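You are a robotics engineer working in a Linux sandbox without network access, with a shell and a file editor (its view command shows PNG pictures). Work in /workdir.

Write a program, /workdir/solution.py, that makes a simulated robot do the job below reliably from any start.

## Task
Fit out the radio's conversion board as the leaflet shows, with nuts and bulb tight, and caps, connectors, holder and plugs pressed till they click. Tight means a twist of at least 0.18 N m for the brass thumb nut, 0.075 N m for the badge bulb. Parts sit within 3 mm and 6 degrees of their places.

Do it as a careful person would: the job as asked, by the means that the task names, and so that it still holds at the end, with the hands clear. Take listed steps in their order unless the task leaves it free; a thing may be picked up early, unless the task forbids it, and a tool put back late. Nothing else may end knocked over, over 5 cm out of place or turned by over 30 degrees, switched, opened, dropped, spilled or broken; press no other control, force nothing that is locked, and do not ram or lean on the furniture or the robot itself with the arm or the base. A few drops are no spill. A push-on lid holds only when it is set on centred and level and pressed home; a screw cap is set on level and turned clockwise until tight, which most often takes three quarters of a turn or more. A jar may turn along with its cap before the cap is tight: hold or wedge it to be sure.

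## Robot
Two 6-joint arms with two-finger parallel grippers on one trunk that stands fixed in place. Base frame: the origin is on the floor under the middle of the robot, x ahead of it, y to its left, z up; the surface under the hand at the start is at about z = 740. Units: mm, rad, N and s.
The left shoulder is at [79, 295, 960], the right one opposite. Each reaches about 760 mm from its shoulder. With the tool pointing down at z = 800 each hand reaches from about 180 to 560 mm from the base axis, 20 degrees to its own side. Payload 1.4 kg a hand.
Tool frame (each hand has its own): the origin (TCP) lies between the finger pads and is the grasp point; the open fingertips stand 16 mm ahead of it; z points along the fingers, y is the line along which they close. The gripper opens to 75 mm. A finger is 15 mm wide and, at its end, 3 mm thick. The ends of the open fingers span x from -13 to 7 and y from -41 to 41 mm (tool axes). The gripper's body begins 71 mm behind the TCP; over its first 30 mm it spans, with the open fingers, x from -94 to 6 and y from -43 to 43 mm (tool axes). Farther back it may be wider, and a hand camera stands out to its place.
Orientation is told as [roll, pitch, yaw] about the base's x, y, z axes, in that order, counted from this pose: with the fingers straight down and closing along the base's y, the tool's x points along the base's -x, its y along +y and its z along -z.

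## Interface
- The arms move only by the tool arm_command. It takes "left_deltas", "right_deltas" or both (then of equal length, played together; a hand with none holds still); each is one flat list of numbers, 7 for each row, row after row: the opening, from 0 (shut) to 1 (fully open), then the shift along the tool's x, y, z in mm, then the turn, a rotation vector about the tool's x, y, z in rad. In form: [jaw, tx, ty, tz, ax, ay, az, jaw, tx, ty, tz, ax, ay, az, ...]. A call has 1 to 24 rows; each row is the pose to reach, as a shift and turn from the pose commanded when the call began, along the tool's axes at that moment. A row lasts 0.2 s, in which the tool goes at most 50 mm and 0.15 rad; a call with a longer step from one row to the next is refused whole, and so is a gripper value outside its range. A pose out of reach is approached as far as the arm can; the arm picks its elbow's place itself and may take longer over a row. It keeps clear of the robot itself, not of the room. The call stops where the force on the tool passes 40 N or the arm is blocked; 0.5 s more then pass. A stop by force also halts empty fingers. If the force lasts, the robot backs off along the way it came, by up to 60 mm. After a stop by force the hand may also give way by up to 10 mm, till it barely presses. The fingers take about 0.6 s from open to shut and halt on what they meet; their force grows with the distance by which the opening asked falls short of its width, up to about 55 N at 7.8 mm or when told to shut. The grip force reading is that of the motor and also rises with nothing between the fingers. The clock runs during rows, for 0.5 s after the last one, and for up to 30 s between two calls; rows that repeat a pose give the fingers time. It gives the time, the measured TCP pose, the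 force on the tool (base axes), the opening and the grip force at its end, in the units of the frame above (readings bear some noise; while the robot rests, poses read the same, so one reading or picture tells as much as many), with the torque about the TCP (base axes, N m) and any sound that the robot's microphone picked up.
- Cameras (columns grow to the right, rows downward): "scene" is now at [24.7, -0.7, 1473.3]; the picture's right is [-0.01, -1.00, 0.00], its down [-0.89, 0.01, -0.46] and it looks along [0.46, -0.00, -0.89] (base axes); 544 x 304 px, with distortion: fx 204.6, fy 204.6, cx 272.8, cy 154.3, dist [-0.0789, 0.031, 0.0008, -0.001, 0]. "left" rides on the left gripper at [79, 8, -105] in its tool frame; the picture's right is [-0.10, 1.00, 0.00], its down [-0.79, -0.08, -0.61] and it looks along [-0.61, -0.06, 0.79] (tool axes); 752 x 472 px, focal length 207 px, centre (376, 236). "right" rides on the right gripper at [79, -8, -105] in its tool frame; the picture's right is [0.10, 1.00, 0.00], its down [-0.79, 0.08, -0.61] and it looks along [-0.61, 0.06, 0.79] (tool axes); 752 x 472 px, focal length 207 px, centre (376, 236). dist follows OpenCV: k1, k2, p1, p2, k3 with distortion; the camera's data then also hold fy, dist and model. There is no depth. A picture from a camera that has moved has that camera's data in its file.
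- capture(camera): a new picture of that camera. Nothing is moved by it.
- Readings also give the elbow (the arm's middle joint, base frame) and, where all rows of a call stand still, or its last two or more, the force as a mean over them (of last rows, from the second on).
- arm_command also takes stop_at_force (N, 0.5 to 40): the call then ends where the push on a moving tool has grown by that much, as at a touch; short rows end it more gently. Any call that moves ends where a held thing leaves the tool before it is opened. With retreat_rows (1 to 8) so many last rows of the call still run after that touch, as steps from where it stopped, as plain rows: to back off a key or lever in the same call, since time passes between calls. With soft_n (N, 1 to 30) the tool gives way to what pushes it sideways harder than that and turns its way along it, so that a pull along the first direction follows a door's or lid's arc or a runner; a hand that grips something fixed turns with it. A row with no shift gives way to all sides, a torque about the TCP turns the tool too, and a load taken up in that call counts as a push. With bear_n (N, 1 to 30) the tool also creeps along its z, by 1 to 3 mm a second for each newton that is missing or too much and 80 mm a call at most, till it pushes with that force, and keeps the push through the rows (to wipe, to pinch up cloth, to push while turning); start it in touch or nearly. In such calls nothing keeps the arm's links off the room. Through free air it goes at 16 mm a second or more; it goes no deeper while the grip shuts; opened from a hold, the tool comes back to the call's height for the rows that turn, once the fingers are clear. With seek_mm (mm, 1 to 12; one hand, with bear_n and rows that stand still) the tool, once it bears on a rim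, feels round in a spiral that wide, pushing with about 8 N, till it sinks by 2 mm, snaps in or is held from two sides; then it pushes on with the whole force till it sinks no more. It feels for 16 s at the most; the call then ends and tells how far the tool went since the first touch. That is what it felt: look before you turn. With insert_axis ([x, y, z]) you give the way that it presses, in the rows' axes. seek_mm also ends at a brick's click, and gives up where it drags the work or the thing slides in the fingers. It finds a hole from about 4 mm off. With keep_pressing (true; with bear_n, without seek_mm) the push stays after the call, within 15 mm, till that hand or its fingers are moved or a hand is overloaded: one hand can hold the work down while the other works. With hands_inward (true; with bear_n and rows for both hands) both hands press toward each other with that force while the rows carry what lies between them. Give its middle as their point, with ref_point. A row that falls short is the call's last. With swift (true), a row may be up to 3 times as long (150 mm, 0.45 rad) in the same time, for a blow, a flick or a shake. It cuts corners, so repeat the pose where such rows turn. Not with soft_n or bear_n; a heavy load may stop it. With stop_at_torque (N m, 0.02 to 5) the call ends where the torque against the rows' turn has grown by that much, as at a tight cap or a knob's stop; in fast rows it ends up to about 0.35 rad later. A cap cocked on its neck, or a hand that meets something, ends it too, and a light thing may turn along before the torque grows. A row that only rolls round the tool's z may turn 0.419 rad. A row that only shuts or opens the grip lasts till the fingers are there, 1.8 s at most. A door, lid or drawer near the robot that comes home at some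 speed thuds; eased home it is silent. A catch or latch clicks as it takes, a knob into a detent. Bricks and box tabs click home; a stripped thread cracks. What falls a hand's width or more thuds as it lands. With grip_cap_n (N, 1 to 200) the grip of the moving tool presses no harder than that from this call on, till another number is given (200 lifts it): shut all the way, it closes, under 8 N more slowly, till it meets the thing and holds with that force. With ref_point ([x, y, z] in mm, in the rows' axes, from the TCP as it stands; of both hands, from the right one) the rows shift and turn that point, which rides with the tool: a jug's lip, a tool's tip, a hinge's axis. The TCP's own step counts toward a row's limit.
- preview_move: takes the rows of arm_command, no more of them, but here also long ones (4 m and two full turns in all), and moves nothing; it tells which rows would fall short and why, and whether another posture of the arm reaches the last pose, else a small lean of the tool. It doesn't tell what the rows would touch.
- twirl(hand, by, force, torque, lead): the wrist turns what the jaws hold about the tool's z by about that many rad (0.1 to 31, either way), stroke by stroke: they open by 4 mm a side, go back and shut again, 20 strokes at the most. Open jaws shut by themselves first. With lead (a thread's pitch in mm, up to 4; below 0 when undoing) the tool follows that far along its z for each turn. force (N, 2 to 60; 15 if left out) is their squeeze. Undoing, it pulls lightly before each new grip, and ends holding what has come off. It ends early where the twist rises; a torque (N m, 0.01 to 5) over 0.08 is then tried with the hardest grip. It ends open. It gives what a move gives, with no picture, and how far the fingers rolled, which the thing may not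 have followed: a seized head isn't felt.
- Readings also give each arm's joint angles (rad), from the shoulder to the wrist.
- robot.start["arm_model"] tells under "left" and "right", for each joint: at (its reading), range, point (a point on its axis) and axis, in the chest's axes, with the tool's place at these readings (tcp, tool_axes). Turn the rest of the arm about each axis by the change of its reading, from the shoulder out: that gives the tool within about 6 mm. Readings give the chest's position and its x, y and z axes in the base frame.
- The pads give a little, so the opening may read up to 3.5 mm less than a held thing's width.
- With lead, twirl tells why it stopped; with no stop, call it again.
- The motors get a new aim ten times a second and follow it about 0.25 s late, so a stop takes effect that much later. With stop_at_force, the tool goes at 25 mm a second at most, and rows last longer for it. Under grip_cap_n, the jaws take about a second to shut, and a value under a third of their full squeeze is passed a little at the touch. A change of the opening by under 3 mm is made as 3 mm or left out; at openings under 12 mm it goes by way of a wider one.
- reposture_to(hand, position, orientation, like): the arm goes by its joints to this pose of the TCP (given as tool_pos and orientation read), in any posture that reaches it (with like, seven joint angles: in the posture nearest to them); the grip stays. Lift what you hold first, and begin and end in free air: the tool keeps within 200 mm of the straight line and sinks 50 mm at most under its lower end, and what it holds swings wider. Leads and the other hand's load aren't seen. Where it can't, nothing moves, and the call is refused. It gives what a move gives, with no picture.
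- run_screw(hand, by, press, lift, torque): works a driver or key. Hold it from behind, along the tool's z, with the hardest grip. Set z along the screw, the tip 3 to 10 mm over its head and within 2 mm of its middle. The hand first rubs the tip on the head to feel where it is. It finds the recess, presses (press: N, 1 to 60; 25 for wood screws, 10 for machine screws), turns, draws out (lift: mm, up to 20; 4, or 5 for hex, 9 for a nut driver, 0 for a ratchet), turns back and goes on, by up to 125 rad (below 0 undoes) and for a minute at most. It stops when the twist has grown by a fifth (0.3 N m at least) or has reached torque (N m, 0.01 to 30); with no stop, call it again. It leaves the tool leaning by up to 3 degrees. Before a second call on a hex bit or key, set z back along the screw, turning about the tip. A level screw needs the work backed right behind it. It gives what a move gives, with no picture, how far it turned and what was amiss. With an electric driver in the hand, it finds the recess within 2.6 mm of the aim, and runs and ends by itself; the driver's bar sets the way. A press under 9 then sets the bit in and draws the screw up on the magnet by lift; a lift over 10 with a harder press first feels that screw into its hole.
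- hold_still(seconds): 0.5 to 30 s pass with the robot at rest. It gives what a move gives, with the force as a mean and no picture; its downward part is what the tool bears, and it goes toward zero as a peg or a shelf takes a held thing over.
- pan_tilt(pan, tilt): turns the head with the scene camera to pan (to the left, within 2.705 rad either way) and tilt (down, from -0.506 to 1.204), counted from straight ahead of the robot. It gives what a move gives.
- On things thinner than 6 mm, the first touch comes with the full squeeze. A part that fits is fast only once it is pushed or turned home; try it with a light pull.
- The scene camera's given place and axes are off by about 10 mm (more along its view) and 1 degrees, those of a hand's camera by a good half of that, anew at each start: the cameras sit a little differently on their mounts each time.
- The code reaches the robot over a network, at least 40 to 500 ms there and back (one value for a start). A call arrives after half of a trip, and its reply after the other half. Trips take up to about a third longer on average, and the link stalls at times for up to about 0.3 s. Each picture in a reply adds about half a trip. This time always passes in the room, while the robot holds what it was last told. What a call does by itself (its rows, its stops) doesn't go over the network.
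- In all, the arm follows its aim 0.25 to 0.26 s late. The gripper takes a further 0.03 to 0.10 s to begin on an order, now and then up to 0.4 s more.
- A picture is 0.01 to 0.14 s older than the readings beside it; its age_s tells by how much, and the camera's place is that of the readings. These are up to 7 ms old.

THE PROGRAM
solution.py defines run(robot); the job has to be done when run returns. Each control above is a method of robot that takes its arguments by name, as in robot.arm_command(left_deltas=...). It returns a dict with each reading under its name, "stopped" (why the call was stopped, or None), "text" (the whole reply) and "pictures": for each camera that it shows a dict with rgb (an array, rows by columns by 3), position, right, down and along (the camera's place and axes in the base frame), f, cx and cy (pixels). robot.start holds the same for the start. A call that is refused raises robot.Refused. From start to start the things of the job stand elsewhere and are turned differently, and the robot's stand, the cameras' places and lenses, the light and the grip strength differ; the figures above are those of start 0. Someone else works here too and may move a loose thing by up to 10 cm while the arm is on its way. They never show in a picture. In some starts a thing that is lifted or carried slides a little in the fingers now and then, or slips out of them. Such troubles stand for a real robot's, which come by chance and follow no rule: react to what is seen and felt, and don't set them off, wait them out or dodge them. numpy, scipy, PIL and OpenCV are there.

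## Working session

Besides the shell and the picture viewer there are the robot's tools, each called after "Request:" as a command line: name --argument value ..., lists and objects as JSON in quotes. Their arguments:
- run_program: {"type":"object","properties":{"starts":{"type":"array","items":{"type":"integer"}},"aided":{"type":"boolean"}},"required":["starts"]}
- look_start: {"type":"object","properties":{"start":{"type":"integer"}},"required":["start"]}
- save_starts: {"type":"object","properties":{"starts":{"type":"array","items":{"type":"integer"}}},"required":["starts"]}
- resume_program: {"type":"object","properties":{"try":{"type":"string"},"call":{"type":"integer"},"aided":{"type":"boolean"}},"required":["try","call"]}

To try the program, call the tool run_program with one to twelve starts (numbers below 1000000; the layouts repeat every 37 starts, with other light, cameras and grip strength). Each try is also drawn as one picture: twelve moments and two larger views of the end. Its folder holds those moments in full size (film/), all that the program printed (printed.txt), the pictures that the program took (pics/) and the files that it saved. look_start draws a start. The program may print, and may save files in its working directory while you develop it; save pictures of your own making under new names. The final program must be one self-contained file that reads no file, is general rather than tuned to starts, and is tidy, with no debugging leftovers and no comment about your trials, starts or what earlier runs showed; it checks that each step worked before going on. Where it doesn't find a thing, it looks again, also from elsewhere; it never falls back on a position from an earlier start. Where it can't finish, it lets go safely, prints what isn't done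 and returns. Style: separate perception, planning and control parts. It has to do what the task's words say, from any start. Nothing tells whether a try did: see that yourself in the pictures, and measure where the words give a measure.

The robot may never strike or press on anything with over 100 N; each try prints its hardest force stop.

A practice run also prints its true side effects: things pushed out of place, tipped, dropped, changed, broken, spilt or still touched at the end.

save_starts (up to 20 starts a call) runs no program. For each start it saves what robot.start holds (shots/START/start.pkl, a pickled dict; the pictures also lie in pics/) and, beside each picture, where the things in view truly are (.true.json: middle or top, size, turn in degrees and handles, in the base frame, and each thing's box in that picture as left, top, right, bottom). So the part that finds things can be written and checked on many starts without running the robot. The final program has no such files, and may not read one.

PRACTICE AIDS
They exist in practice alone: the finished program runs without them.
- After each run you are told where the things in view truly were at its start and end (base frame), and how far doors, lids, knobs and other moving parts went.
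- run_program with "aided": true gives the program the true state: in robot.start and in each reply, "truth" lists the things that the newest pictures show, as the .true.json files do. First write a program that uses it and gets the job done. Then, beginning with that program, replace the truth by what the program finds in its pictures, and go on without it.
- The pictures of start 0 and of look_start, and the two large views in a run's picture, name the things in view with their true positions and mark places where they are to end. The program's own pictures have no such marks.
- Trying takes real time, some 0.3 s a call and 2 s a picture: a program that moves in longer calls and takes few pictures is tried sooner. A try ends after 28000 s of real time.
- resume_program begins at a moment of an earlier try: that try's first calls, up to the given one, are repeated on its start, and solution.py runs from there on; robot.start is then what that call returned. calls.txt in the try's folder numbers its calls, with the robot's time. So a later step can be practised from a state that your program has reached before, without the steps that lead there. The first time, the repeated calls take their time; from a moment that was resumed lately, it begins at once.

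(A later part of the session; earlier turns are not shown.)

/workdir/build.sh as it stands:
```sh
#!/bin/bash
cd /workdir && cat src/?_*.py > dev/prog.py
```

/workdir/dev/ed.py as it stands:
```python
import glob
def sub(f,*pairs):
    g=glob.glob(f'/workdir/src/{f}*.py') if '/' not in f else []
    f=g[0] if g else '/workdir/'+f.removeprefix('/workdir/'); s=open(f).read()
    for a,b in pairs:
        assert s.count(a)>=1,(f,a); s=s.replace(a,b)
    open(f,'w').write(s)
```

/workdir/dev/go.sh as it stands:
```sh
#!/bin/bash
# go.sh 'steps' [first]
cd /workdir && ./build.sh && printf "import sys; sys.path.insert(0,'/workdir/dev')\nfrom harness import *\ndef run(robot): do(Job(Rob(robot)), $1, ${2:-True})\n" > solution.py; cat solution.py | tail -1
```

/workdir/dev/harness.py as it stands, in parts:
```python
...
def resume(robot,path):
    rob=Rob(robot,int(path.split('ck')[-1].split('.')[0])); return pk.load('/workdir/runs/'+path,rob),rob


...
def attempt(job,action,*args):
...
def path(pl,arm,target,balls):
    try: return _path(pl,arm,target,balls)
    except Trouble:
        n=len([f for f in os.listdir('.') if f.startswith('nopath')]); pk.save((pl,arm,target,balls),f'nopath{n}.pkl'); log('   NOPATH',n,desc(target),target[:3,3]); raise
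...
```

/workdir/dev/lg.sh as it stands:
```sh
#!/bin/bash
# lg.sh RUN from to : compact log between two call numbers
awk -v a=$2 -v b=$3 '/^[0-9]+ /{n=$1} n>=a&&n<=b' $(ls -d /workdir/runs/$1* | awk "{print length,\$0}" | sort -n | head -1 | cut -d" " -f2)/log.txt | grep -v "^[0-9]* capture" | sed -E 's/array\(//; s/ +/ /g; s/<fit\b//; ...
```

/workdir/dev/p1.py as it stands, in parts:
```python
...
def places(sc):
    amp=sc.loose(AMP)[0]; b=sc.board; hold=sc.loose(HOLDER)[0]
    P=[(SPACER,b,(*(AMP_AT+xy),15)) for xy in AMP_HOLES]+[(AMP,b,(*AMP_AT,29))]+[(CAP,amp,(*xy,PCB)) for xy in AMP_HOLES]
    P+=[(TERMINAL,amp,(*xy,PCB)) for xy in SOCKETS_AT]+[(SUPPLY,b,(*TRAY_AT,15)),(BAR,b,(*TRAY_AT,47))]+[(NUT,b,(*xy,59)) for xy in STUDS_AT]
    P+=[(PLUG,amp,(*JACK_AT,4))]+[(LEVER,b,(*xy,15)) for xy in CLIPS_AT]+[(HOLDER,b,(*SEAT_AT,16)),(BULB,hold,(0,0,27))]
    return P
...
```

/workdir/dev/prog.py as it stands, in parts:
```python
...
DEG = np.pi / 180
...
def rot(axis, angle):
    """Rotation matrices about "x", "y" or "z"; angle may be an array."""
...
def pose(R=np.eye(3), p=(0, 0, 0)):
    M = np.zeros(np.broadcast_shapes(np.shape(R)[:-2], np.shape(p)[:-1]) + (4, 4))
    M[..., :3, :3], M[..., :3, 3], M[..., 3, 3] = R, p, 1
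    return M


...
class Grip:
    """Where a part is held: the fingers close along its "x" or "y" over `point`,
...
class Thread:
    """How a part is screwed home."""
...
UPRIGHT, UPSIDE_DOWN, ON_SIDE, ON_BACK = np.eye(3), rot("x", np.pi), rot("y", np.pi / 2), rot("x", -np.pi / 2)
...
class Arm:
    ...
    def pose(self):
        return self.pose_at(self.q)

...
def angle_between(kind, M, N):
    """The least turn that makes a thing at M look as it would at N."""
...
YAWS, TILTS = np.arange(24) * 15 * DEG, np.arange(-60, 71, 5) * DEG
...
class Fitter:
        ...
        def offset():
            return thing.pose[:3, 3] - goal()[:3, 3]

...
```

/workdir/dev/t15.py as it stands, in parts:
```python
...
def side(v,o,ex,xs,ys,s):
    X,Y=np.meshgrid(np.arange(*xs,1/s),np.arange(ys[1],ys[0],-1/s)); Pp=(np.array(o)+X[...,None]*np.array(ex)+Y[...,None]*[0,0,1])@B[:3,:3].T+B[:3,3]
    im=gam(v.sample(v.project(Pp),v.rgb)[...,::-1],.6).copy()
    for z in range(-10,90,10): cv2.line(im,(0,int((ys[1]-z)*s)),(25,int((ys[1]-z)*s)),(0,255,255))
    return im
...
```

```bash
cd /workdir/dev; grep -n "grips" ../src/*.py | grep -v "hand.grips\|def grips" | cut -c1-170; python - <<'E'
import ed
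ed.sub('b_m',('''    point: tuple
    depth: float
''','''    point: tuple
    depth: float
    cost: float = 0.0
'''),
('''grips=tuple(Grip("y", 43, (x, 0, 21), 3) for x in (0, -17, 17, -28, 28)),
    squeeze=55, entry=5.6, approach=58, lean=20 * DEG, cord_free=((90, 66),))''','''
    grips=tuple(Grip("y", 43, (x, 0, 21), 3, abs(x) / 200) for x in (0, -17, 17, -28, 28)),
    squeeze=55, entry=5.6, approach=58, lean=20 * DEG, cord_free=((90, 66),))'''),
('rests=(UPRIGHT, ON_BACK), \n','rests=(UPRIGHT, ON_BACK),\n'),
('''    grips=(Grip("y", 26, (0, 0, 11), 8),), entry=16, stop=5.5, thread=Thread(1.0, 50, 0.35, 0.4, 0),
    cord_free=((36, 22), (22, 36)))''','''    grips=(Grip("y", 26, (0, 0, 11), 8), Grip("y", 26, (0, 0, 7.5), 12, 3)),
    entry=16, stop=5.5, thread=Thread(1.0, 50, 0.35, 0.4, 0), cord_free=((36, 22), (22, 36)))'''),
('''Grip("x", 30, (0, 0, 11.5), 10)),
''','''Grip("x", 30, (0, 0, 11.5), 10), Grip("x", 30, (0, 0, 5), 10, 3)),
'''))
ed.sub('f_p',('cost = 0.04 * (depth - grip.depth) + 0.005 * abs(grip.point[0])','cost = grip.cost + 0.04 * (depth - grip.depth)'),
('''    @staticmethod
    def _layings(kind):
        """Axes in which a part may be let go on the mat, with the rest that it then takes."""
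        rests = [R for R in kind.rests if R is kind.rests[0] or R is UPRIGHT]
        layings = [(R, k, 0.0) for k, R in enumerate(rests)]
        layings += [(R @ rot(grip.axis, share * kind.self_righting), k, 0.5 * share ** 2)
                    for k, R in enumerate(rests) for grip in kind.grips for share in (-1, -0.6, 0.6, 1)
                    if kind.self_righting and abs(R[2, "xy".index(grip.axis)]) < 0.5]
        return len(rests), *map(np.array, zip(*layings))
''','''    @staticmethod
    def _layings(thing):
        """Axes in which a part may be let go on the mat, with the rest that it then takes and the risk.
        One that has tumbled may have to stop over on a side."""
        kind = thing.kind
        usual = [R for R in kind.rests if R is kind.rests[0] or R is UPRIGHT]
        tumbled = all(angle_between(kind, thing.pose, pose(rot("z", yaw) @ R)) > 30 * DEG for R in usual for yaw in YAWS)
        sides = [R for R in kind.rests[1:] if tumbled and abs(R[2, 2]) < 0.1]
        layings = [(R, k, 0.5 * (k >= len(usual))) for k, R in enumerate(usual + sides)]
        layings += [(R @ rot(grip.axis, share * kind.self_righting), k, 0.5 * share ** 2)
                    for k, R in enumerate(usual) for grip in kind.grips for share in (-1, -0.6, 0.6, 1)
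                    if kind.self_righting and abs(R[2, "xy".index(grip.axis)]) < 0.5]
        return len(usual + sides), *map(np.array, zip(*layings))
'''),('self._layings(kind)','self._layings(thing)'))
ed.sub('h_s',('''                if hand.clicks > clicks or offset()[2] < inside and norm(offset()[:2]) < kind.capture + 2.5:
''','''                aside = max(kind.capture + 2.5, 0.7 * kind.clicks * kind.high[:2].min())
                if hand.clicks > clicks or offset()[2] < inside and norm(offset()[:2]) < aside:
'''))
E
cd ..; ./build.sh; cd dev; python t_rests.py 0 5 9 14 15 16 18
```

```text
../src/b_models.py:225:    grips: tuple = ()
../src/b_models.py:283:    (WHITE, CREAM), count=4, rests=(UPRIGHT, ON_SIDE), turns=0, grips=(Grip("y", 12, (0, 0, 8), 9),),
../src/b_models.py:291:    (RED, BLACK, GREEN, BLUE), grips=(Grip("y", 26, (0, 9, 15), 6), Grip("x", 38, (0, 7, 17), 8)), squeeze=50, entry=12)
../src/b_models.py:294:    (BLACK,), count=4, rests=(ON_SIDE, UPRIGHT, UPSIDE_DOWN), turns=0, grips=(Grip("y", 12, (0, 0, 7.5), 9.5),),
../src/b_models.py:301:    grips=(Grip("x", 17, (0, 0, 15), 9), Grip("y", 13, (0, 0, 15), 9)),
../src/b_models.py:307:    (BLACK,), rests=(UPRIGHT, ON_BACK), grips=tuple(Grip("y", 43, (x, 0, 21), 3) for x in (0, -17, 17, -28, 28)),
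../src/b_models.py:313:    (WOOD,), rests=(UPRIGHT, ON_SIDE), turns=2, grips=(Grip("x", 22, (0, 0, 6.5), 9.5),), entry=28,
../src/b_models.py:319:    grips=(Grip("y", 26, (0, 0, 11), 8),), entry=16, stop=5.5, thread=Thread(1.0, 50, 0.35, 0.4, 0),
../src/b_models.py:324:    (BLACK,), rests=(ON_SIDE, *ON_PIN), turns=0, grips=(Grip("y", 11.6, (0, 0, 21), 9.5),),
../src/b_models.py:330:    grips=(Grip("y", 20, (0, 0, 11.5), 10), Grip("x", 30, (0, 0, 11.5), 10)),
../src/b_models.py:335:    (WHITE, CREAM), rests=(ON_SIDE, UPRIGHT, UPSIDE_DOWN), turns=0, grips=(Grip("y", 26, (0, 0, 30), 4),),
../src/b_models.py:340:    (WHITE, CREAM), rests=(ON_SIDE,), turns=0, grips=(Grip("y", 22.4, (0, 0, 37), 5.5),), squeeze=20,
../src/f_planning.py:48:    for grip in kind.grips:
../src/f_planning.py:61:    for grip in kind.grips:
../src/f_planning.py:296:                    for k, R in enumerate(rests) for grip in kind.grips for share in (-1, -0.6, 0.6, 1)
../src/f_planning.py:354:        small = [t for t in self.scene.parts if t.loose and t.kind.grips and t.kind.radius < thing.kind.radius]
../src/f_planning.py:381:        kind, start, width = thing.kind, squared(thing), min(grip.width for grip in thing.kind.grips)
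../src/f_planning.py:382:        ideal = np.array([pose(R, apply(start, grip.point) - grip.depth * R[:, :, 2]) for grip in kind.grips])
../src/f_planning.py:383:        shallow = -(13 - kind.grips[0].depth) * R[:, :, 2]
../src/f_planning.py:397:            good = (room > 1) & (lift < 5.2) & (bite < 0.65 * distance_to(kind)(np.array([kind.grips[0].point])))
nut now ['z-180']
spacer z+0 [40>40] IN 1.1s
spacer z+0 [40>40] IN 0.2s
spacer x-90 [-15>50] z+0 [-10>-10] IN 1.2s
spacer x-90 [-30>45] z+0 [-10>-10] IN 1.3s
cap x-90 [-15>50] z+0 [-10>-10] IN 2.1s
cap x-90 [-30>45] z+0 [-10>-10] IN 1.5s
cap z+0 [40>40] IN 0.2s
cap z+0 [40>40] IN 0.2s
cap z-180 [-35>40] x-90 [-25>50] z+0 [-10>-10] IN 2.9s
cap z-180 [-35>40] x-90 [-25>50] z+0 [-10>-10] IN 3.2s
terminal block y-90 [-35>49] z+0 [-5>-5] IN 2.1s
terminal block y-90 [50>-40] z+0 [-10>-10] IN 1.8s
terminal block z+0 [30>30] IN 0.1s
terminal block z+0 [30>30] IN 0.1s
terminal block x-90 [5>5] x-90 [50>-40] z+0 [-5>-5] IN 3.6s
terminal block x-90 [-35>49] z+0 [-5>-5] IN 2.0s
terminal block z-180 [-35>49] y-90 [50>-40] z+0 [-5>-5] IN 3.7s
terminal block z-180 [50>-34] y-90 [50>-40] z+0 [-5>-5] IN 3.7s
thumb nut z+0 [40>40] IN 0.5s
thumb nut z+0 [40>40] IN 0.3s
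thumb nut z-180 [50>-40] x-90 [50>-40] IN 1.2s
thumb nut z-180 [50>-40] x-90 [50>-40] IN 1.3s
thumb nut x-90 [5>5] x-90 [50>-40] IN 1.3s
thumb nut x-90 [-40>50] IN 1.0s
thumb nut x-49 [-9>40] IN 0.2s
thumb nut x-49 [-9>40] IN 0.2s
plug x-90 [40>40] x-90 [40>-50] IN 0.9s
plug x-90 [40>-50] IN 0.5s
plug x-67 [-17>50] IN 0.5s
plug x-67 [-32>35] IN 0.2s
plug x-50 [-15>35] IN 0.2s
plug x-50 [-15>35] IN 0.2s
lever connector z+0 [15>15] IN 0.1s
lever connector z+0 [15>15] IN 0.1s
lever connector y-90 [50>-40] z+0 [15>15] IN 1.3s
lever connector y-90 [50>-40] z+0 [15>15] IN 1.2s
lever connector x-90 [-0>-0] x-90 [50>-40] IN 1.4s
lever connector x-90 [50>-40] IN 0.1s
lever connector z-180 [50>-40] y-90 [-40>50] z+0 [15>15] IN 2.4s
lever connector z-180 [50>-40] y-90 [-40>50] z+0 [15>15] IN 2.4s
lamp holder x-90 [5>5] x-90 [50>-40] IN 1.3s
lamp holder x-90 [50>-40] IN 0.1s
lamp holder z+0 [30>30] IN 0.2s
lamp holder z+0 [30>30] IN 0.2s
lamp holder z-180 [-35>50] x-90 [45>-45] IN 1.3s
lamp holder z-180 [-35>50] x-90 [45>-45] IN 1.4s
```

```bash
cd /workdir; python - <<'E'
import sys; sys.path.insert(0,'dev')
import ed
ed.sub('f_p',('''        tumbled = all(angle_between(kind, thing.pose, pose(rot("z", yaw) @ R)) > 30 * DEG for R in usual for yaw in YAWS)
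''','''        tumbled = all(angle_between(kind, thing.pose, M) > 30 * DEG for R in usual for M in pose(rot("z", YAWS) @ R))
'''))
E
./build.sh; cat > solution.py <<'E'
import sys; sys.path.insert(0,'/workdir/dev')
from harness import *
def run(robot):
    job,rob=resume(robot,'058_start282/ck712.pkl'); job.attempt(job.fit,job.places[14])
E
grep -n -E "blocked|TROUBLE|MISSED|LEG|STEP" runs/058_start276/log.txt | sed -n '/fit 15/,/fit 16/p' | cut -c1-220
```

```text
1598:STEP fit 15 plug
1601:  LEG plug [585. 390. 746.] left yaw -40 tilt 30 -> yaw -90 tilt 30 [450. 330. 746.] width 11.6
1636:  LEG plug [453. 309. 746.] left yaw -50 tilt -5 -> yaw -90 tilt -5 [560. 455. 746.] width 11.6
1666:  LEG plug [559. 433. 746.] left yaw 91 tilt 40 -> yaw 104 tilt -50 final lean -0.00 width 11.6
1742:   MISSED [-0.01  1.1 ] next [ 0.  -0.5]
1783:   MISSED [-0.71 -0.63] next [ 1.  -0.5]
1813:983 1599s l press<set_in<fit 4 [547.2 257.6 812.5] F [-0.21 -1.05 31.54] M [-0.09 -0.02 -0.04] gap 9.9 53.3 stops so far: 1 stopped in row 4 (left hand): the arm was blocked; the commanded pose is now the measured o
1814:   TROUBLE move stopped: stopped in row 4 (left hand): the arm was blocked; the commanded pose is now the measured one
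1833:  LEG plug [571. 442. 746.] left yaw 44 tilt 40 -> yaw 104 tilt -50 final lean -0.00 width 11.6
1896:STEP fit 16 lever connector
```

Request:
resume_program --try "058_start282" --call 712

```text
start 282: the program ran to its end; ended at 1491 s after 108 calls; force stops 0; side effects: none; picture: runs/059_start282/film.png
truly, at the start (base frame, mm): conversion board middle [525.0, 30.0, 778.0], turned -90.0 degrees; red amplifier module middle [647.0, -306.0, 751.0], turned 168.0 degrees; white spacer middle [351.0, 70.0, 747.0], turned -33.0 degrees; white spacer middle [383.0, -175.0, 747.0], turned -145.0 degrees; white spacer middle [370.0, -114.0, 747.0], turned 144.0 degrees; white spacer middle [411.0, -218.0, 747.0], turned -131.0 degrees; black power supply middle [623.0, 271.0, 756.0], turned -62.0 degrees; wooden clamp bar middle [464.0, 387.0, 746.0], turned 139.0 degrees; black post cap middle [462.0, -184.0, 746.0], turned -144.0 degrees; black post cap middle [519.0, -351.0, 746.0], turned -26.0 degrees; black post cap middle [529.0, -255.0, 746.0], turned 111.0 degrees; black post cap middle [548.0, -211.0, 746.0], turned -118.0 degrees; green terminal block middle [427.0, -324.0, 746.0], turned -62.0 degrees; green terminal block middle [398.0, -264.0, 746.0], turned 165.0 degrees; brass thumb nut middle [307.0, 185.0, 747.0], turned -152.0 degrees; brass thumb nut middle [343.0, 343.0, 747.0], turned 55.0 degrees
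truly, at the end (base frame, mm): conversion board middle [525.0, 30.0, 778.0], turned -90.0 degrees; red amplifier module middle [480.0, 92.0, 780.0], turned -89.0 degrees; black power supply middle [577.0, 93.0, 771.0], turned -90.0 degrees; wooden clamp bar middle [577.0, 88.0, 793.0], turned 90.0 degrees; black post cap middle [512.0, 141.0, 778.0], turned 74.0 degrees; black post cap middle [448.0, 141.0, 778.0], turned -106.0 degrees; black post cap middle [513.0, 43.0, 778.0], turned -102.0 degrees; green terminal block middle [454.0, 74.0, 782.0], turned -88.0 degrees; green terminal block middle [453.0, 110.0, 782.0], turned 90.0 degrees; brass thumb nut middle [611.0, 89.0, 808.0], turned -177.0 degrees; brass thumb nut middle [543.0, 88.0, 812.0], turned 114.0 degrees; green lever connector middle [343.0, 58.0, 747.0], turned -89.0 degrees; green lever connector middle [363.0, 252.0, 747.0], turned -7.0 degrees; badge lamp holder middle [464.0, -258.0, 753.0], turned -152.0 degrees; badge bulb middle [374.0, 133.0, 750.0], turned 130.0 degrees; supply plug middle [490.0, 281.0, 746.0], turned -141.0 degrees
```

```bash
cd /workdir; cat runs/059_start282/sum.txt; grep -E "LEG|TROUBLE|ROOM|STEP|MISS" runs/059_start282/log.txt | cut -c1-170; dev/lg.sh 058_start276 915 990 140 | grep -v -E "fit (amplifier|board)" | head -120
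```

```text
fit 14 thumb nut 712 l [744: move stopped: stopped in row 7 (left hand): the held thing left the to] s m m [783: move stopped: stopped in row 4 (left hand): the held thing left the to] l
STEP fit 14 thumb nut
  LEG thumb nut [315. 343. 748.] left yaw 74 tilt 50 -> yaw 75 tilt -40 [382. 342. 753.] width 26
  LEG thumb nut [378. 337. 753.] left yaw 75 tilt 50 -> yaw 89 tilt -40 final lean -0.00 width 26
   TROUBLE move stopped: stopped in row 7 (left hand): the held thing left the tool; the commanded pose is now the measured one
  LEG thumb nut [424. 315. 751.] left yaw -9 tilt 24 -> yaw -135 tilt -25 final lean -0.00 width 26
   MISSED [-0.6   0.68] next [ 0.5 -0.5]
   MISSED [ 0.66 -0.31] next [-0.5 -0.5]
   TROUBLE move stopped: stopped in row 4 (left hand): the held thing left the tool; the commanded pose is now the measured one
  LEG thumb nut [381. 328. 753.] left yaw -9 tilt 45 -> yaw -135 tilt -45 final lean -0.00 width 26
915 1505s l glide<lay<fetch 3 [571.5 435.5 758.7] F [-8.6 -1.5 0.8]  gap 10.3 52.7
916 1506s l open<let_go<lay 1 [572.6 435.9 758.7] F [-1.92 -0.43 0.92]  gap 31.2 0.1
917 1508s l glide<withdraw<let_go 7 [571.9 428.6 842.6] F [-3.8 0.7 -2.6]  gap 31.2 0.1
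 fit plug 42 0.88 2 [-0.9 -3. -5. 0.4 0. 0.1]
919 1510s l travel<_look_at<observe 5 [546.2 289.4 831.9] F [6.5 -2. -2. ]  gap 74.9 0.0
921 1513s l travel<_look_at<observe 6 [550. 360.5 793.1] F [-1.6 -0.8 1.5]  gap 74.9 0.0
 LEG plug [559. 433. 746.] left yaw 91 tilt 40 -> yaw 104 tilt -50 final lean -0.00 width 11.6
923 1518s l travel<pick<fetch 16 [514.4 395.3 829.8] F [-8.4 -0.8 1.2]  gap 25.3 0.0
924 1522s l travel<pick<fetch 16 [574.6 426.2 783.5] F [-1.3 0. 1.8]  gap 25.3 0.1
 fit plug 72 0.58 1 [-0.3 0.9 -0.9 -0. 0.1 -0.9]
 fit plug 72 0.57 1 [-0.3 1.1 -0.9 -0. 0.1 -1.2]
926 1523s l glide<pick<fetch 2 [574.1 425.2 769.3] F [1.7 0. 1.1]  gap 25.3 0.1
927 1524s l glide<pick<fetch 3 [574.5 425.3 757.4] F [-8.8 -0.6 4.5]  gap 25.1 0.1
 fit plug 74 0.55 2 [-0.4 2.4 -1. -0. 0.1 -0.1]
929 1526s l settle<pick<fetch 4 [574.8 427.5 757.1] F [3.3 -2.6 6.6]  gap 25.3 0.6
930 1527s l settle<pick<fetch 3 [574.6 427.9 756.6] F [1.9 -2.3 7.7]  gap 25.1 0.1
931 1529s l settle<pick<fetch 4 [574.7 427.8 757.1] F [7.4 -2.1 6.1]  gap 25.3 0.2
932 1530s l settle<pick<fetch 4 [574.6 428. 757.1] F [7.6 -3.3 7.1]  gap 25.3 0.0
933 1531s l close<pick<fetch 2 [573.8 428.5 757. ] F [5.05 -2.94 6.65]  gap 10.3 53.1
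934 1532s l glide<rise<pick 3 [573. 428.9 775.6] F [-2.3 -0.5 -1.6]  gap 10.3 53.2
 fit plug 54 0.69 1 [0.1 3. 0.4 -0. 0. -0.2]
936 1537s l travel<come_over 17 [548.5 267.3 864.9] F [0.7 -0.4 1.5]  gap 10.3 53.1
 fit plug 55 0.45 2 [-0.2 0.5 2.6 0.9 0.1 0. ]
 fit plug 56 0.45 1 [-0.3 0.7 3.9 0.6 -0. 0. ]
 fit plug 55 0.50 2 [-0.6 1.8 3.7 7.1 1.6 0. ]
938 1539s l glide<come_over 4 [549.2 263.5 824.7] F [-5.3 -1.5 0.7]  gap 10.3 53.4
 at [-0.4 -0.3 20. -0.5 0.1 0. ]
 fit plug 56 0.64 1 [-0.2 0.3 1.5 0.5 -0.2 -0. ]
 fit plug 55 0.58 0 [-0. 0.1 0.6 0.5 -0.1 -0. ]
 fit plug 54 0.64 2 [-0.4 1.3 1.3 6.1 1.7 -0.1]
 seen [-2.2 0.3 20.1 -0.4 0.2 -0. ] slid [1.7 1.4 -0. ] sd [0.2 0.5] 
940 1540s l glide 3 [549. 263.3 816.8] F [2.1 2.4 -0.4]  gap 10.3 53.4
 at [-1.4 0.1 12.2 0.1 -0. 0. ]
 fit plug 56 0.61 1 [-0.3 0.7 3. 0.5 -0.2 -0. ]
 fit plug 58 0.56 1 [-0.4 0.8 4.2 0.2 -0.3 -0. ]
 fit plug 58 0.71 2 [-0.6 1.4 4.6 3. 0.4 -0. ]
 seen [-2.3 0.5 12.1 0.1 0.1 -0. ] slid [1.8 1.2 -0.1] sd [0.2 0.5] 
942 1543s l settle 4 [549. 262.1 816.8] F [0.5 -0.3 0.5]  gap 10.3 53.3
 at [-1.2 0.1 12.2 0.1 0.1 -0. ]
943 1544s l settle 4 [549.8 262.5 817.4] F [-0.7 0.3 1.1]  gap 10.3 52.9
 at [-1. 0.9 12.9 0.2 0. 0. ]
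944 1546s l settle 4 [549.7 262.6 816.6] F [-0.4 -1.1 1.9]  gap 10.3 53.1
 at [-1.1 0.8 12.1 0.1 0.1 0. ]
945 1547s l settle 4 [549.2 262.5 816.3] F [-0.1 -0.4 1. ]  gap 10.3 52.8
 at [-1. 0.2 11.8 0. 0.1 -0. ]
946 1548s l glide 3 [549.3 261.8 815.1] F [-2.7 -1.8 3.1]  gap 10.3 52.4
 at [1.4 -0.2 10.9 -0.2 -1.2 -0. ]
947 1550s l press 4 [549.1 262.4 813. ] F [-2.89 -0.4 7.75]  gap 10.3 53.0
 at [1. -0.4 9.5 -0.4 -1. 0. ]
948 1551s l press 4 [549.2 262.8 811.7] F [-0.83 0.86 11.54]  gap 10.3 52.8
 at [1.1 -0.4 9. -0.5 -1.1 -0. ]
949 1552s l press 4 [548.7 262.9 810.3] F [0.08 0.83 15.77]  gap 10.3 53.2
 at [0.9 -0.9 8.5 -0.4 -1. -0. ]
950 1554s l press 4 [548.6 263. 809.1] F [-1.14 0.47 19.83]  gap 10.3 53.1
 at [0.8 -1. 8.1 -0.4 -1. -0. ]
951 1555s l press 4 [547.8 263. 807.5] F [-0.38 0.53 22.97]  gap 10.3 52.8
 at [0.4 -2. 7.1 -0.7 -0.7 0. ]
952 1557s l press 4 [546.9 262.8 805.7] F [0.86 1.31 24.08]  gap 10.3 53.1
 at [0.2 -3. 5.6 -0.9 -0.6 0. ]
953 1558s l press 4 [545.8 262.9 803. ] F [2.39 1.36 28.55]  gap 10.3 53.3
 at [-0.2 -4.1 3.7 -1. -0.3 -0. ]
954 1561s l press 10 [548.1 261.7 814.8] F [-2.3 -0.6 2.5]  gap 10.3 52.9
 at [3. -1.6 11. -0.4 -2.6 -0. ]
 fit plug 56 0.61 0 [-0. 0. 0.2 0.2 -0.2 0. ]
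 fit plug 55 0.62 0 [0.1 -0.2 -0.8 0.4 -0.3 0. ]
 fit plug 51 0.73 3 [-0.6 1.9 0.6 9. 2.4 -0.1]
 seen [-0. 0.2 11.7 -0.2 -2.7 -0. ] slid [1.8 1.2 -0.2] sd [0.3 0.5] 
 MISSED [-0.01 1.1 ] next [0. -0.5]
956 1563s l glide 3 [548.6 257.7 819.9] F [-3. -1.1 0.1]  gap 10.3 53.0
 at [1.3 0. 16.4 -0.1 -1.1 0. ]
957 1564s l glide 3 [548.7 259.5 816.1] F [2.5 0.8 -0.2]  gap 10.3 53.0
 at [1.1 -0.1 12.5 -0.2 -0.9 -0. ]
 fit plug 58 0.57 1 [-0.3 0.7 2.6 0.4 -0.2 0. ]
 fit plug 57 0.44 0 [-0.2 0.6 2.7 0.2 -0.2 0. ]
 fit plug 54 0.60 3 [-0.5 1.7 0.3 8.4 2.2 -0.1]
 seen [2.4 -1.1 11.9 -0.2 -0.8 -0. ] slid [1.9 1. -0.3] sd [0.2 0.5] 
959 1566s l settle 4 [549.9 261.3 817.6] F [-4.1 -2. 1.4]  gap 10.3 53.1
 at [1.1 0.5 13.5 -0.1 -0.5 -0. ]
960 1568s l settle 4 [548.5 261.5 816.3] F [1.3 0.4 0.7]  gap 10.3 52.6
 at [0.5 -0.9 12.2 -0.2 -0.2 -0. ]
961 1569s l glide 3 [549. 259.9 814.7] F [-3.4 -0.2 5.2]  gap 10.3 53.1
 at [2.3 -0.4 11. 0. -1.3 -0. ]
962 1570s l press 4 [548.9 260.2 812.4] F [-4.08 -1.36 8.09]  gap 10.3 53.1
 at [1.7 -0.5 9.2 -0.2 -0.9 -0. ]
963 1572s l press 4 [548.9 260.2 811.3] F [0.45 1.74 12.1 ]  gap 10.3 53.1
 at [1.5 -0.5 8.9 -0.3 -0.7 -0. ]
964 1573s l press 4 [548.5 260.5 810.1] F [1.15 1.18 15.04]  gap 10.3 52.7
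 at [1.2 -1. 8.3 -0.5 -0.5 -0. ]
965 1575s l press 4 [548.2 261. 808.8] F [-0.62 -0.24 19.42]  gap 10.3 53.3
 at [1.1 -1.3 7.8 -0.2 -0.4 -0. ]
966 1576s l press 4 [547. 260.9 806.6] F [1.85 0.51 22.05]  gap 10.3 53.0
 at [0.7 -2.8 6.2 -0.8 -0.2 -0. ]
967 1578s l press 4 [546.8 261.8 805.2] F [2.08 0.52 25.78]  gap 10.3 52.9
 at [-0. -2.9 5.5 -1. 0. 0. ]
968 1579s l press 4 [545.9 261.8 803.3] F [3.1 0.1 28.07]  gap 10.3 53.1
 at [-0.3 -3.9 4.1 -1.1 0.2 0. ]
969 1581s l press 9 [548.7 260. 814.8] F [1.8 0. 1.6]  gap 10.3 52.7
 at [2.9 -0.9 11. -0.3 -1.6 -0. ]
 fit plug 58 0.57 2 [-0.3 0.7 2.6 0.7 -0.2 0. ]
 fit plug 59 0.53 1 [-0.3 0.7 3.3 0.4 -0.3 0. ]
 fit plug 56 0.58 3 [-0.7 2.2 3. 8.5 2.2 -0.1]
 seen [1.9 -0.4 11.3 -0.2 -1.5 0. ] slid [2. 0.7 -0.4] sd [0.2 0.5] 
 MISSED [-0.71 -0.63] next [1. -0.5]
971 1583s l glide 3 [551.4 260.7 818.9] F [-3.4 -1.6 1.1]  gap 10.3 53.1
 at [0.1 2.7 15.2 -0. -0.3 0. ]
972 1584s l glide 2 [550.6 260.5 817.4] F [-3.8 -0.3 2.2]  gap 10.3 53.1
 at [-0.1 1.9 13.7 -0.1 -0.2 -0. ]
 fit plug 58 0.61 1 [-0.2 0.5 1.9 0.5 -0.4 -0. ]
 fit plug 58 0.56 1 [-0.2 0.5 2.6 0.4 -0.3 -0. ]
 fit plug 55 0.61 3 [-0.5 1.6 1.1 8.3 2. -0.1]
 seen [0.6 1.8 13.8 -0.1 -0.1 0. ] slid [2.1 0.6 -0.5] sd [0.2 0.4] 
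974 1586s l settle 4 [549.8 261.1 816.2] F [0.7 1.3 -0.2]  gap 10.3 53.3
 at [0.5 0.8 12.6 -0.1 -0.1 0. ]
975 1588s l glide 3 [549.7 260.5 814. ] F [-4.5 -0.9 5. ]  gap 10.3 52.9
 at [2.6 0.3 10.9 -0.2 -1.3 -0. ]
976 1589s l press 4 [549.5 260.9 812. ] F [-0.56 1.32 9.42]  gap 10.3 52.8
 at [2. 0.1 9.7 -0.2 -0.9 -0. ]
977 1590s l press 4 [549.5 261. 810.8] F [-1.97 1.38 12.44]  gap 10.3 52.7
 at [2. 0.1 9.1 -0.3 -0.9 0. ]
978 1592s l press 4 [549.4 261.2 809.8] F [1.59 2.23 16.4 ]  gap 10.3 52.8
```

```bash
cd /workdir; dev/go.sh 'range(20)' "'g'"; cp -r src src_060
```

```text
def run(robot): do(Job(Rob(robot)), range(20), 'g')
```

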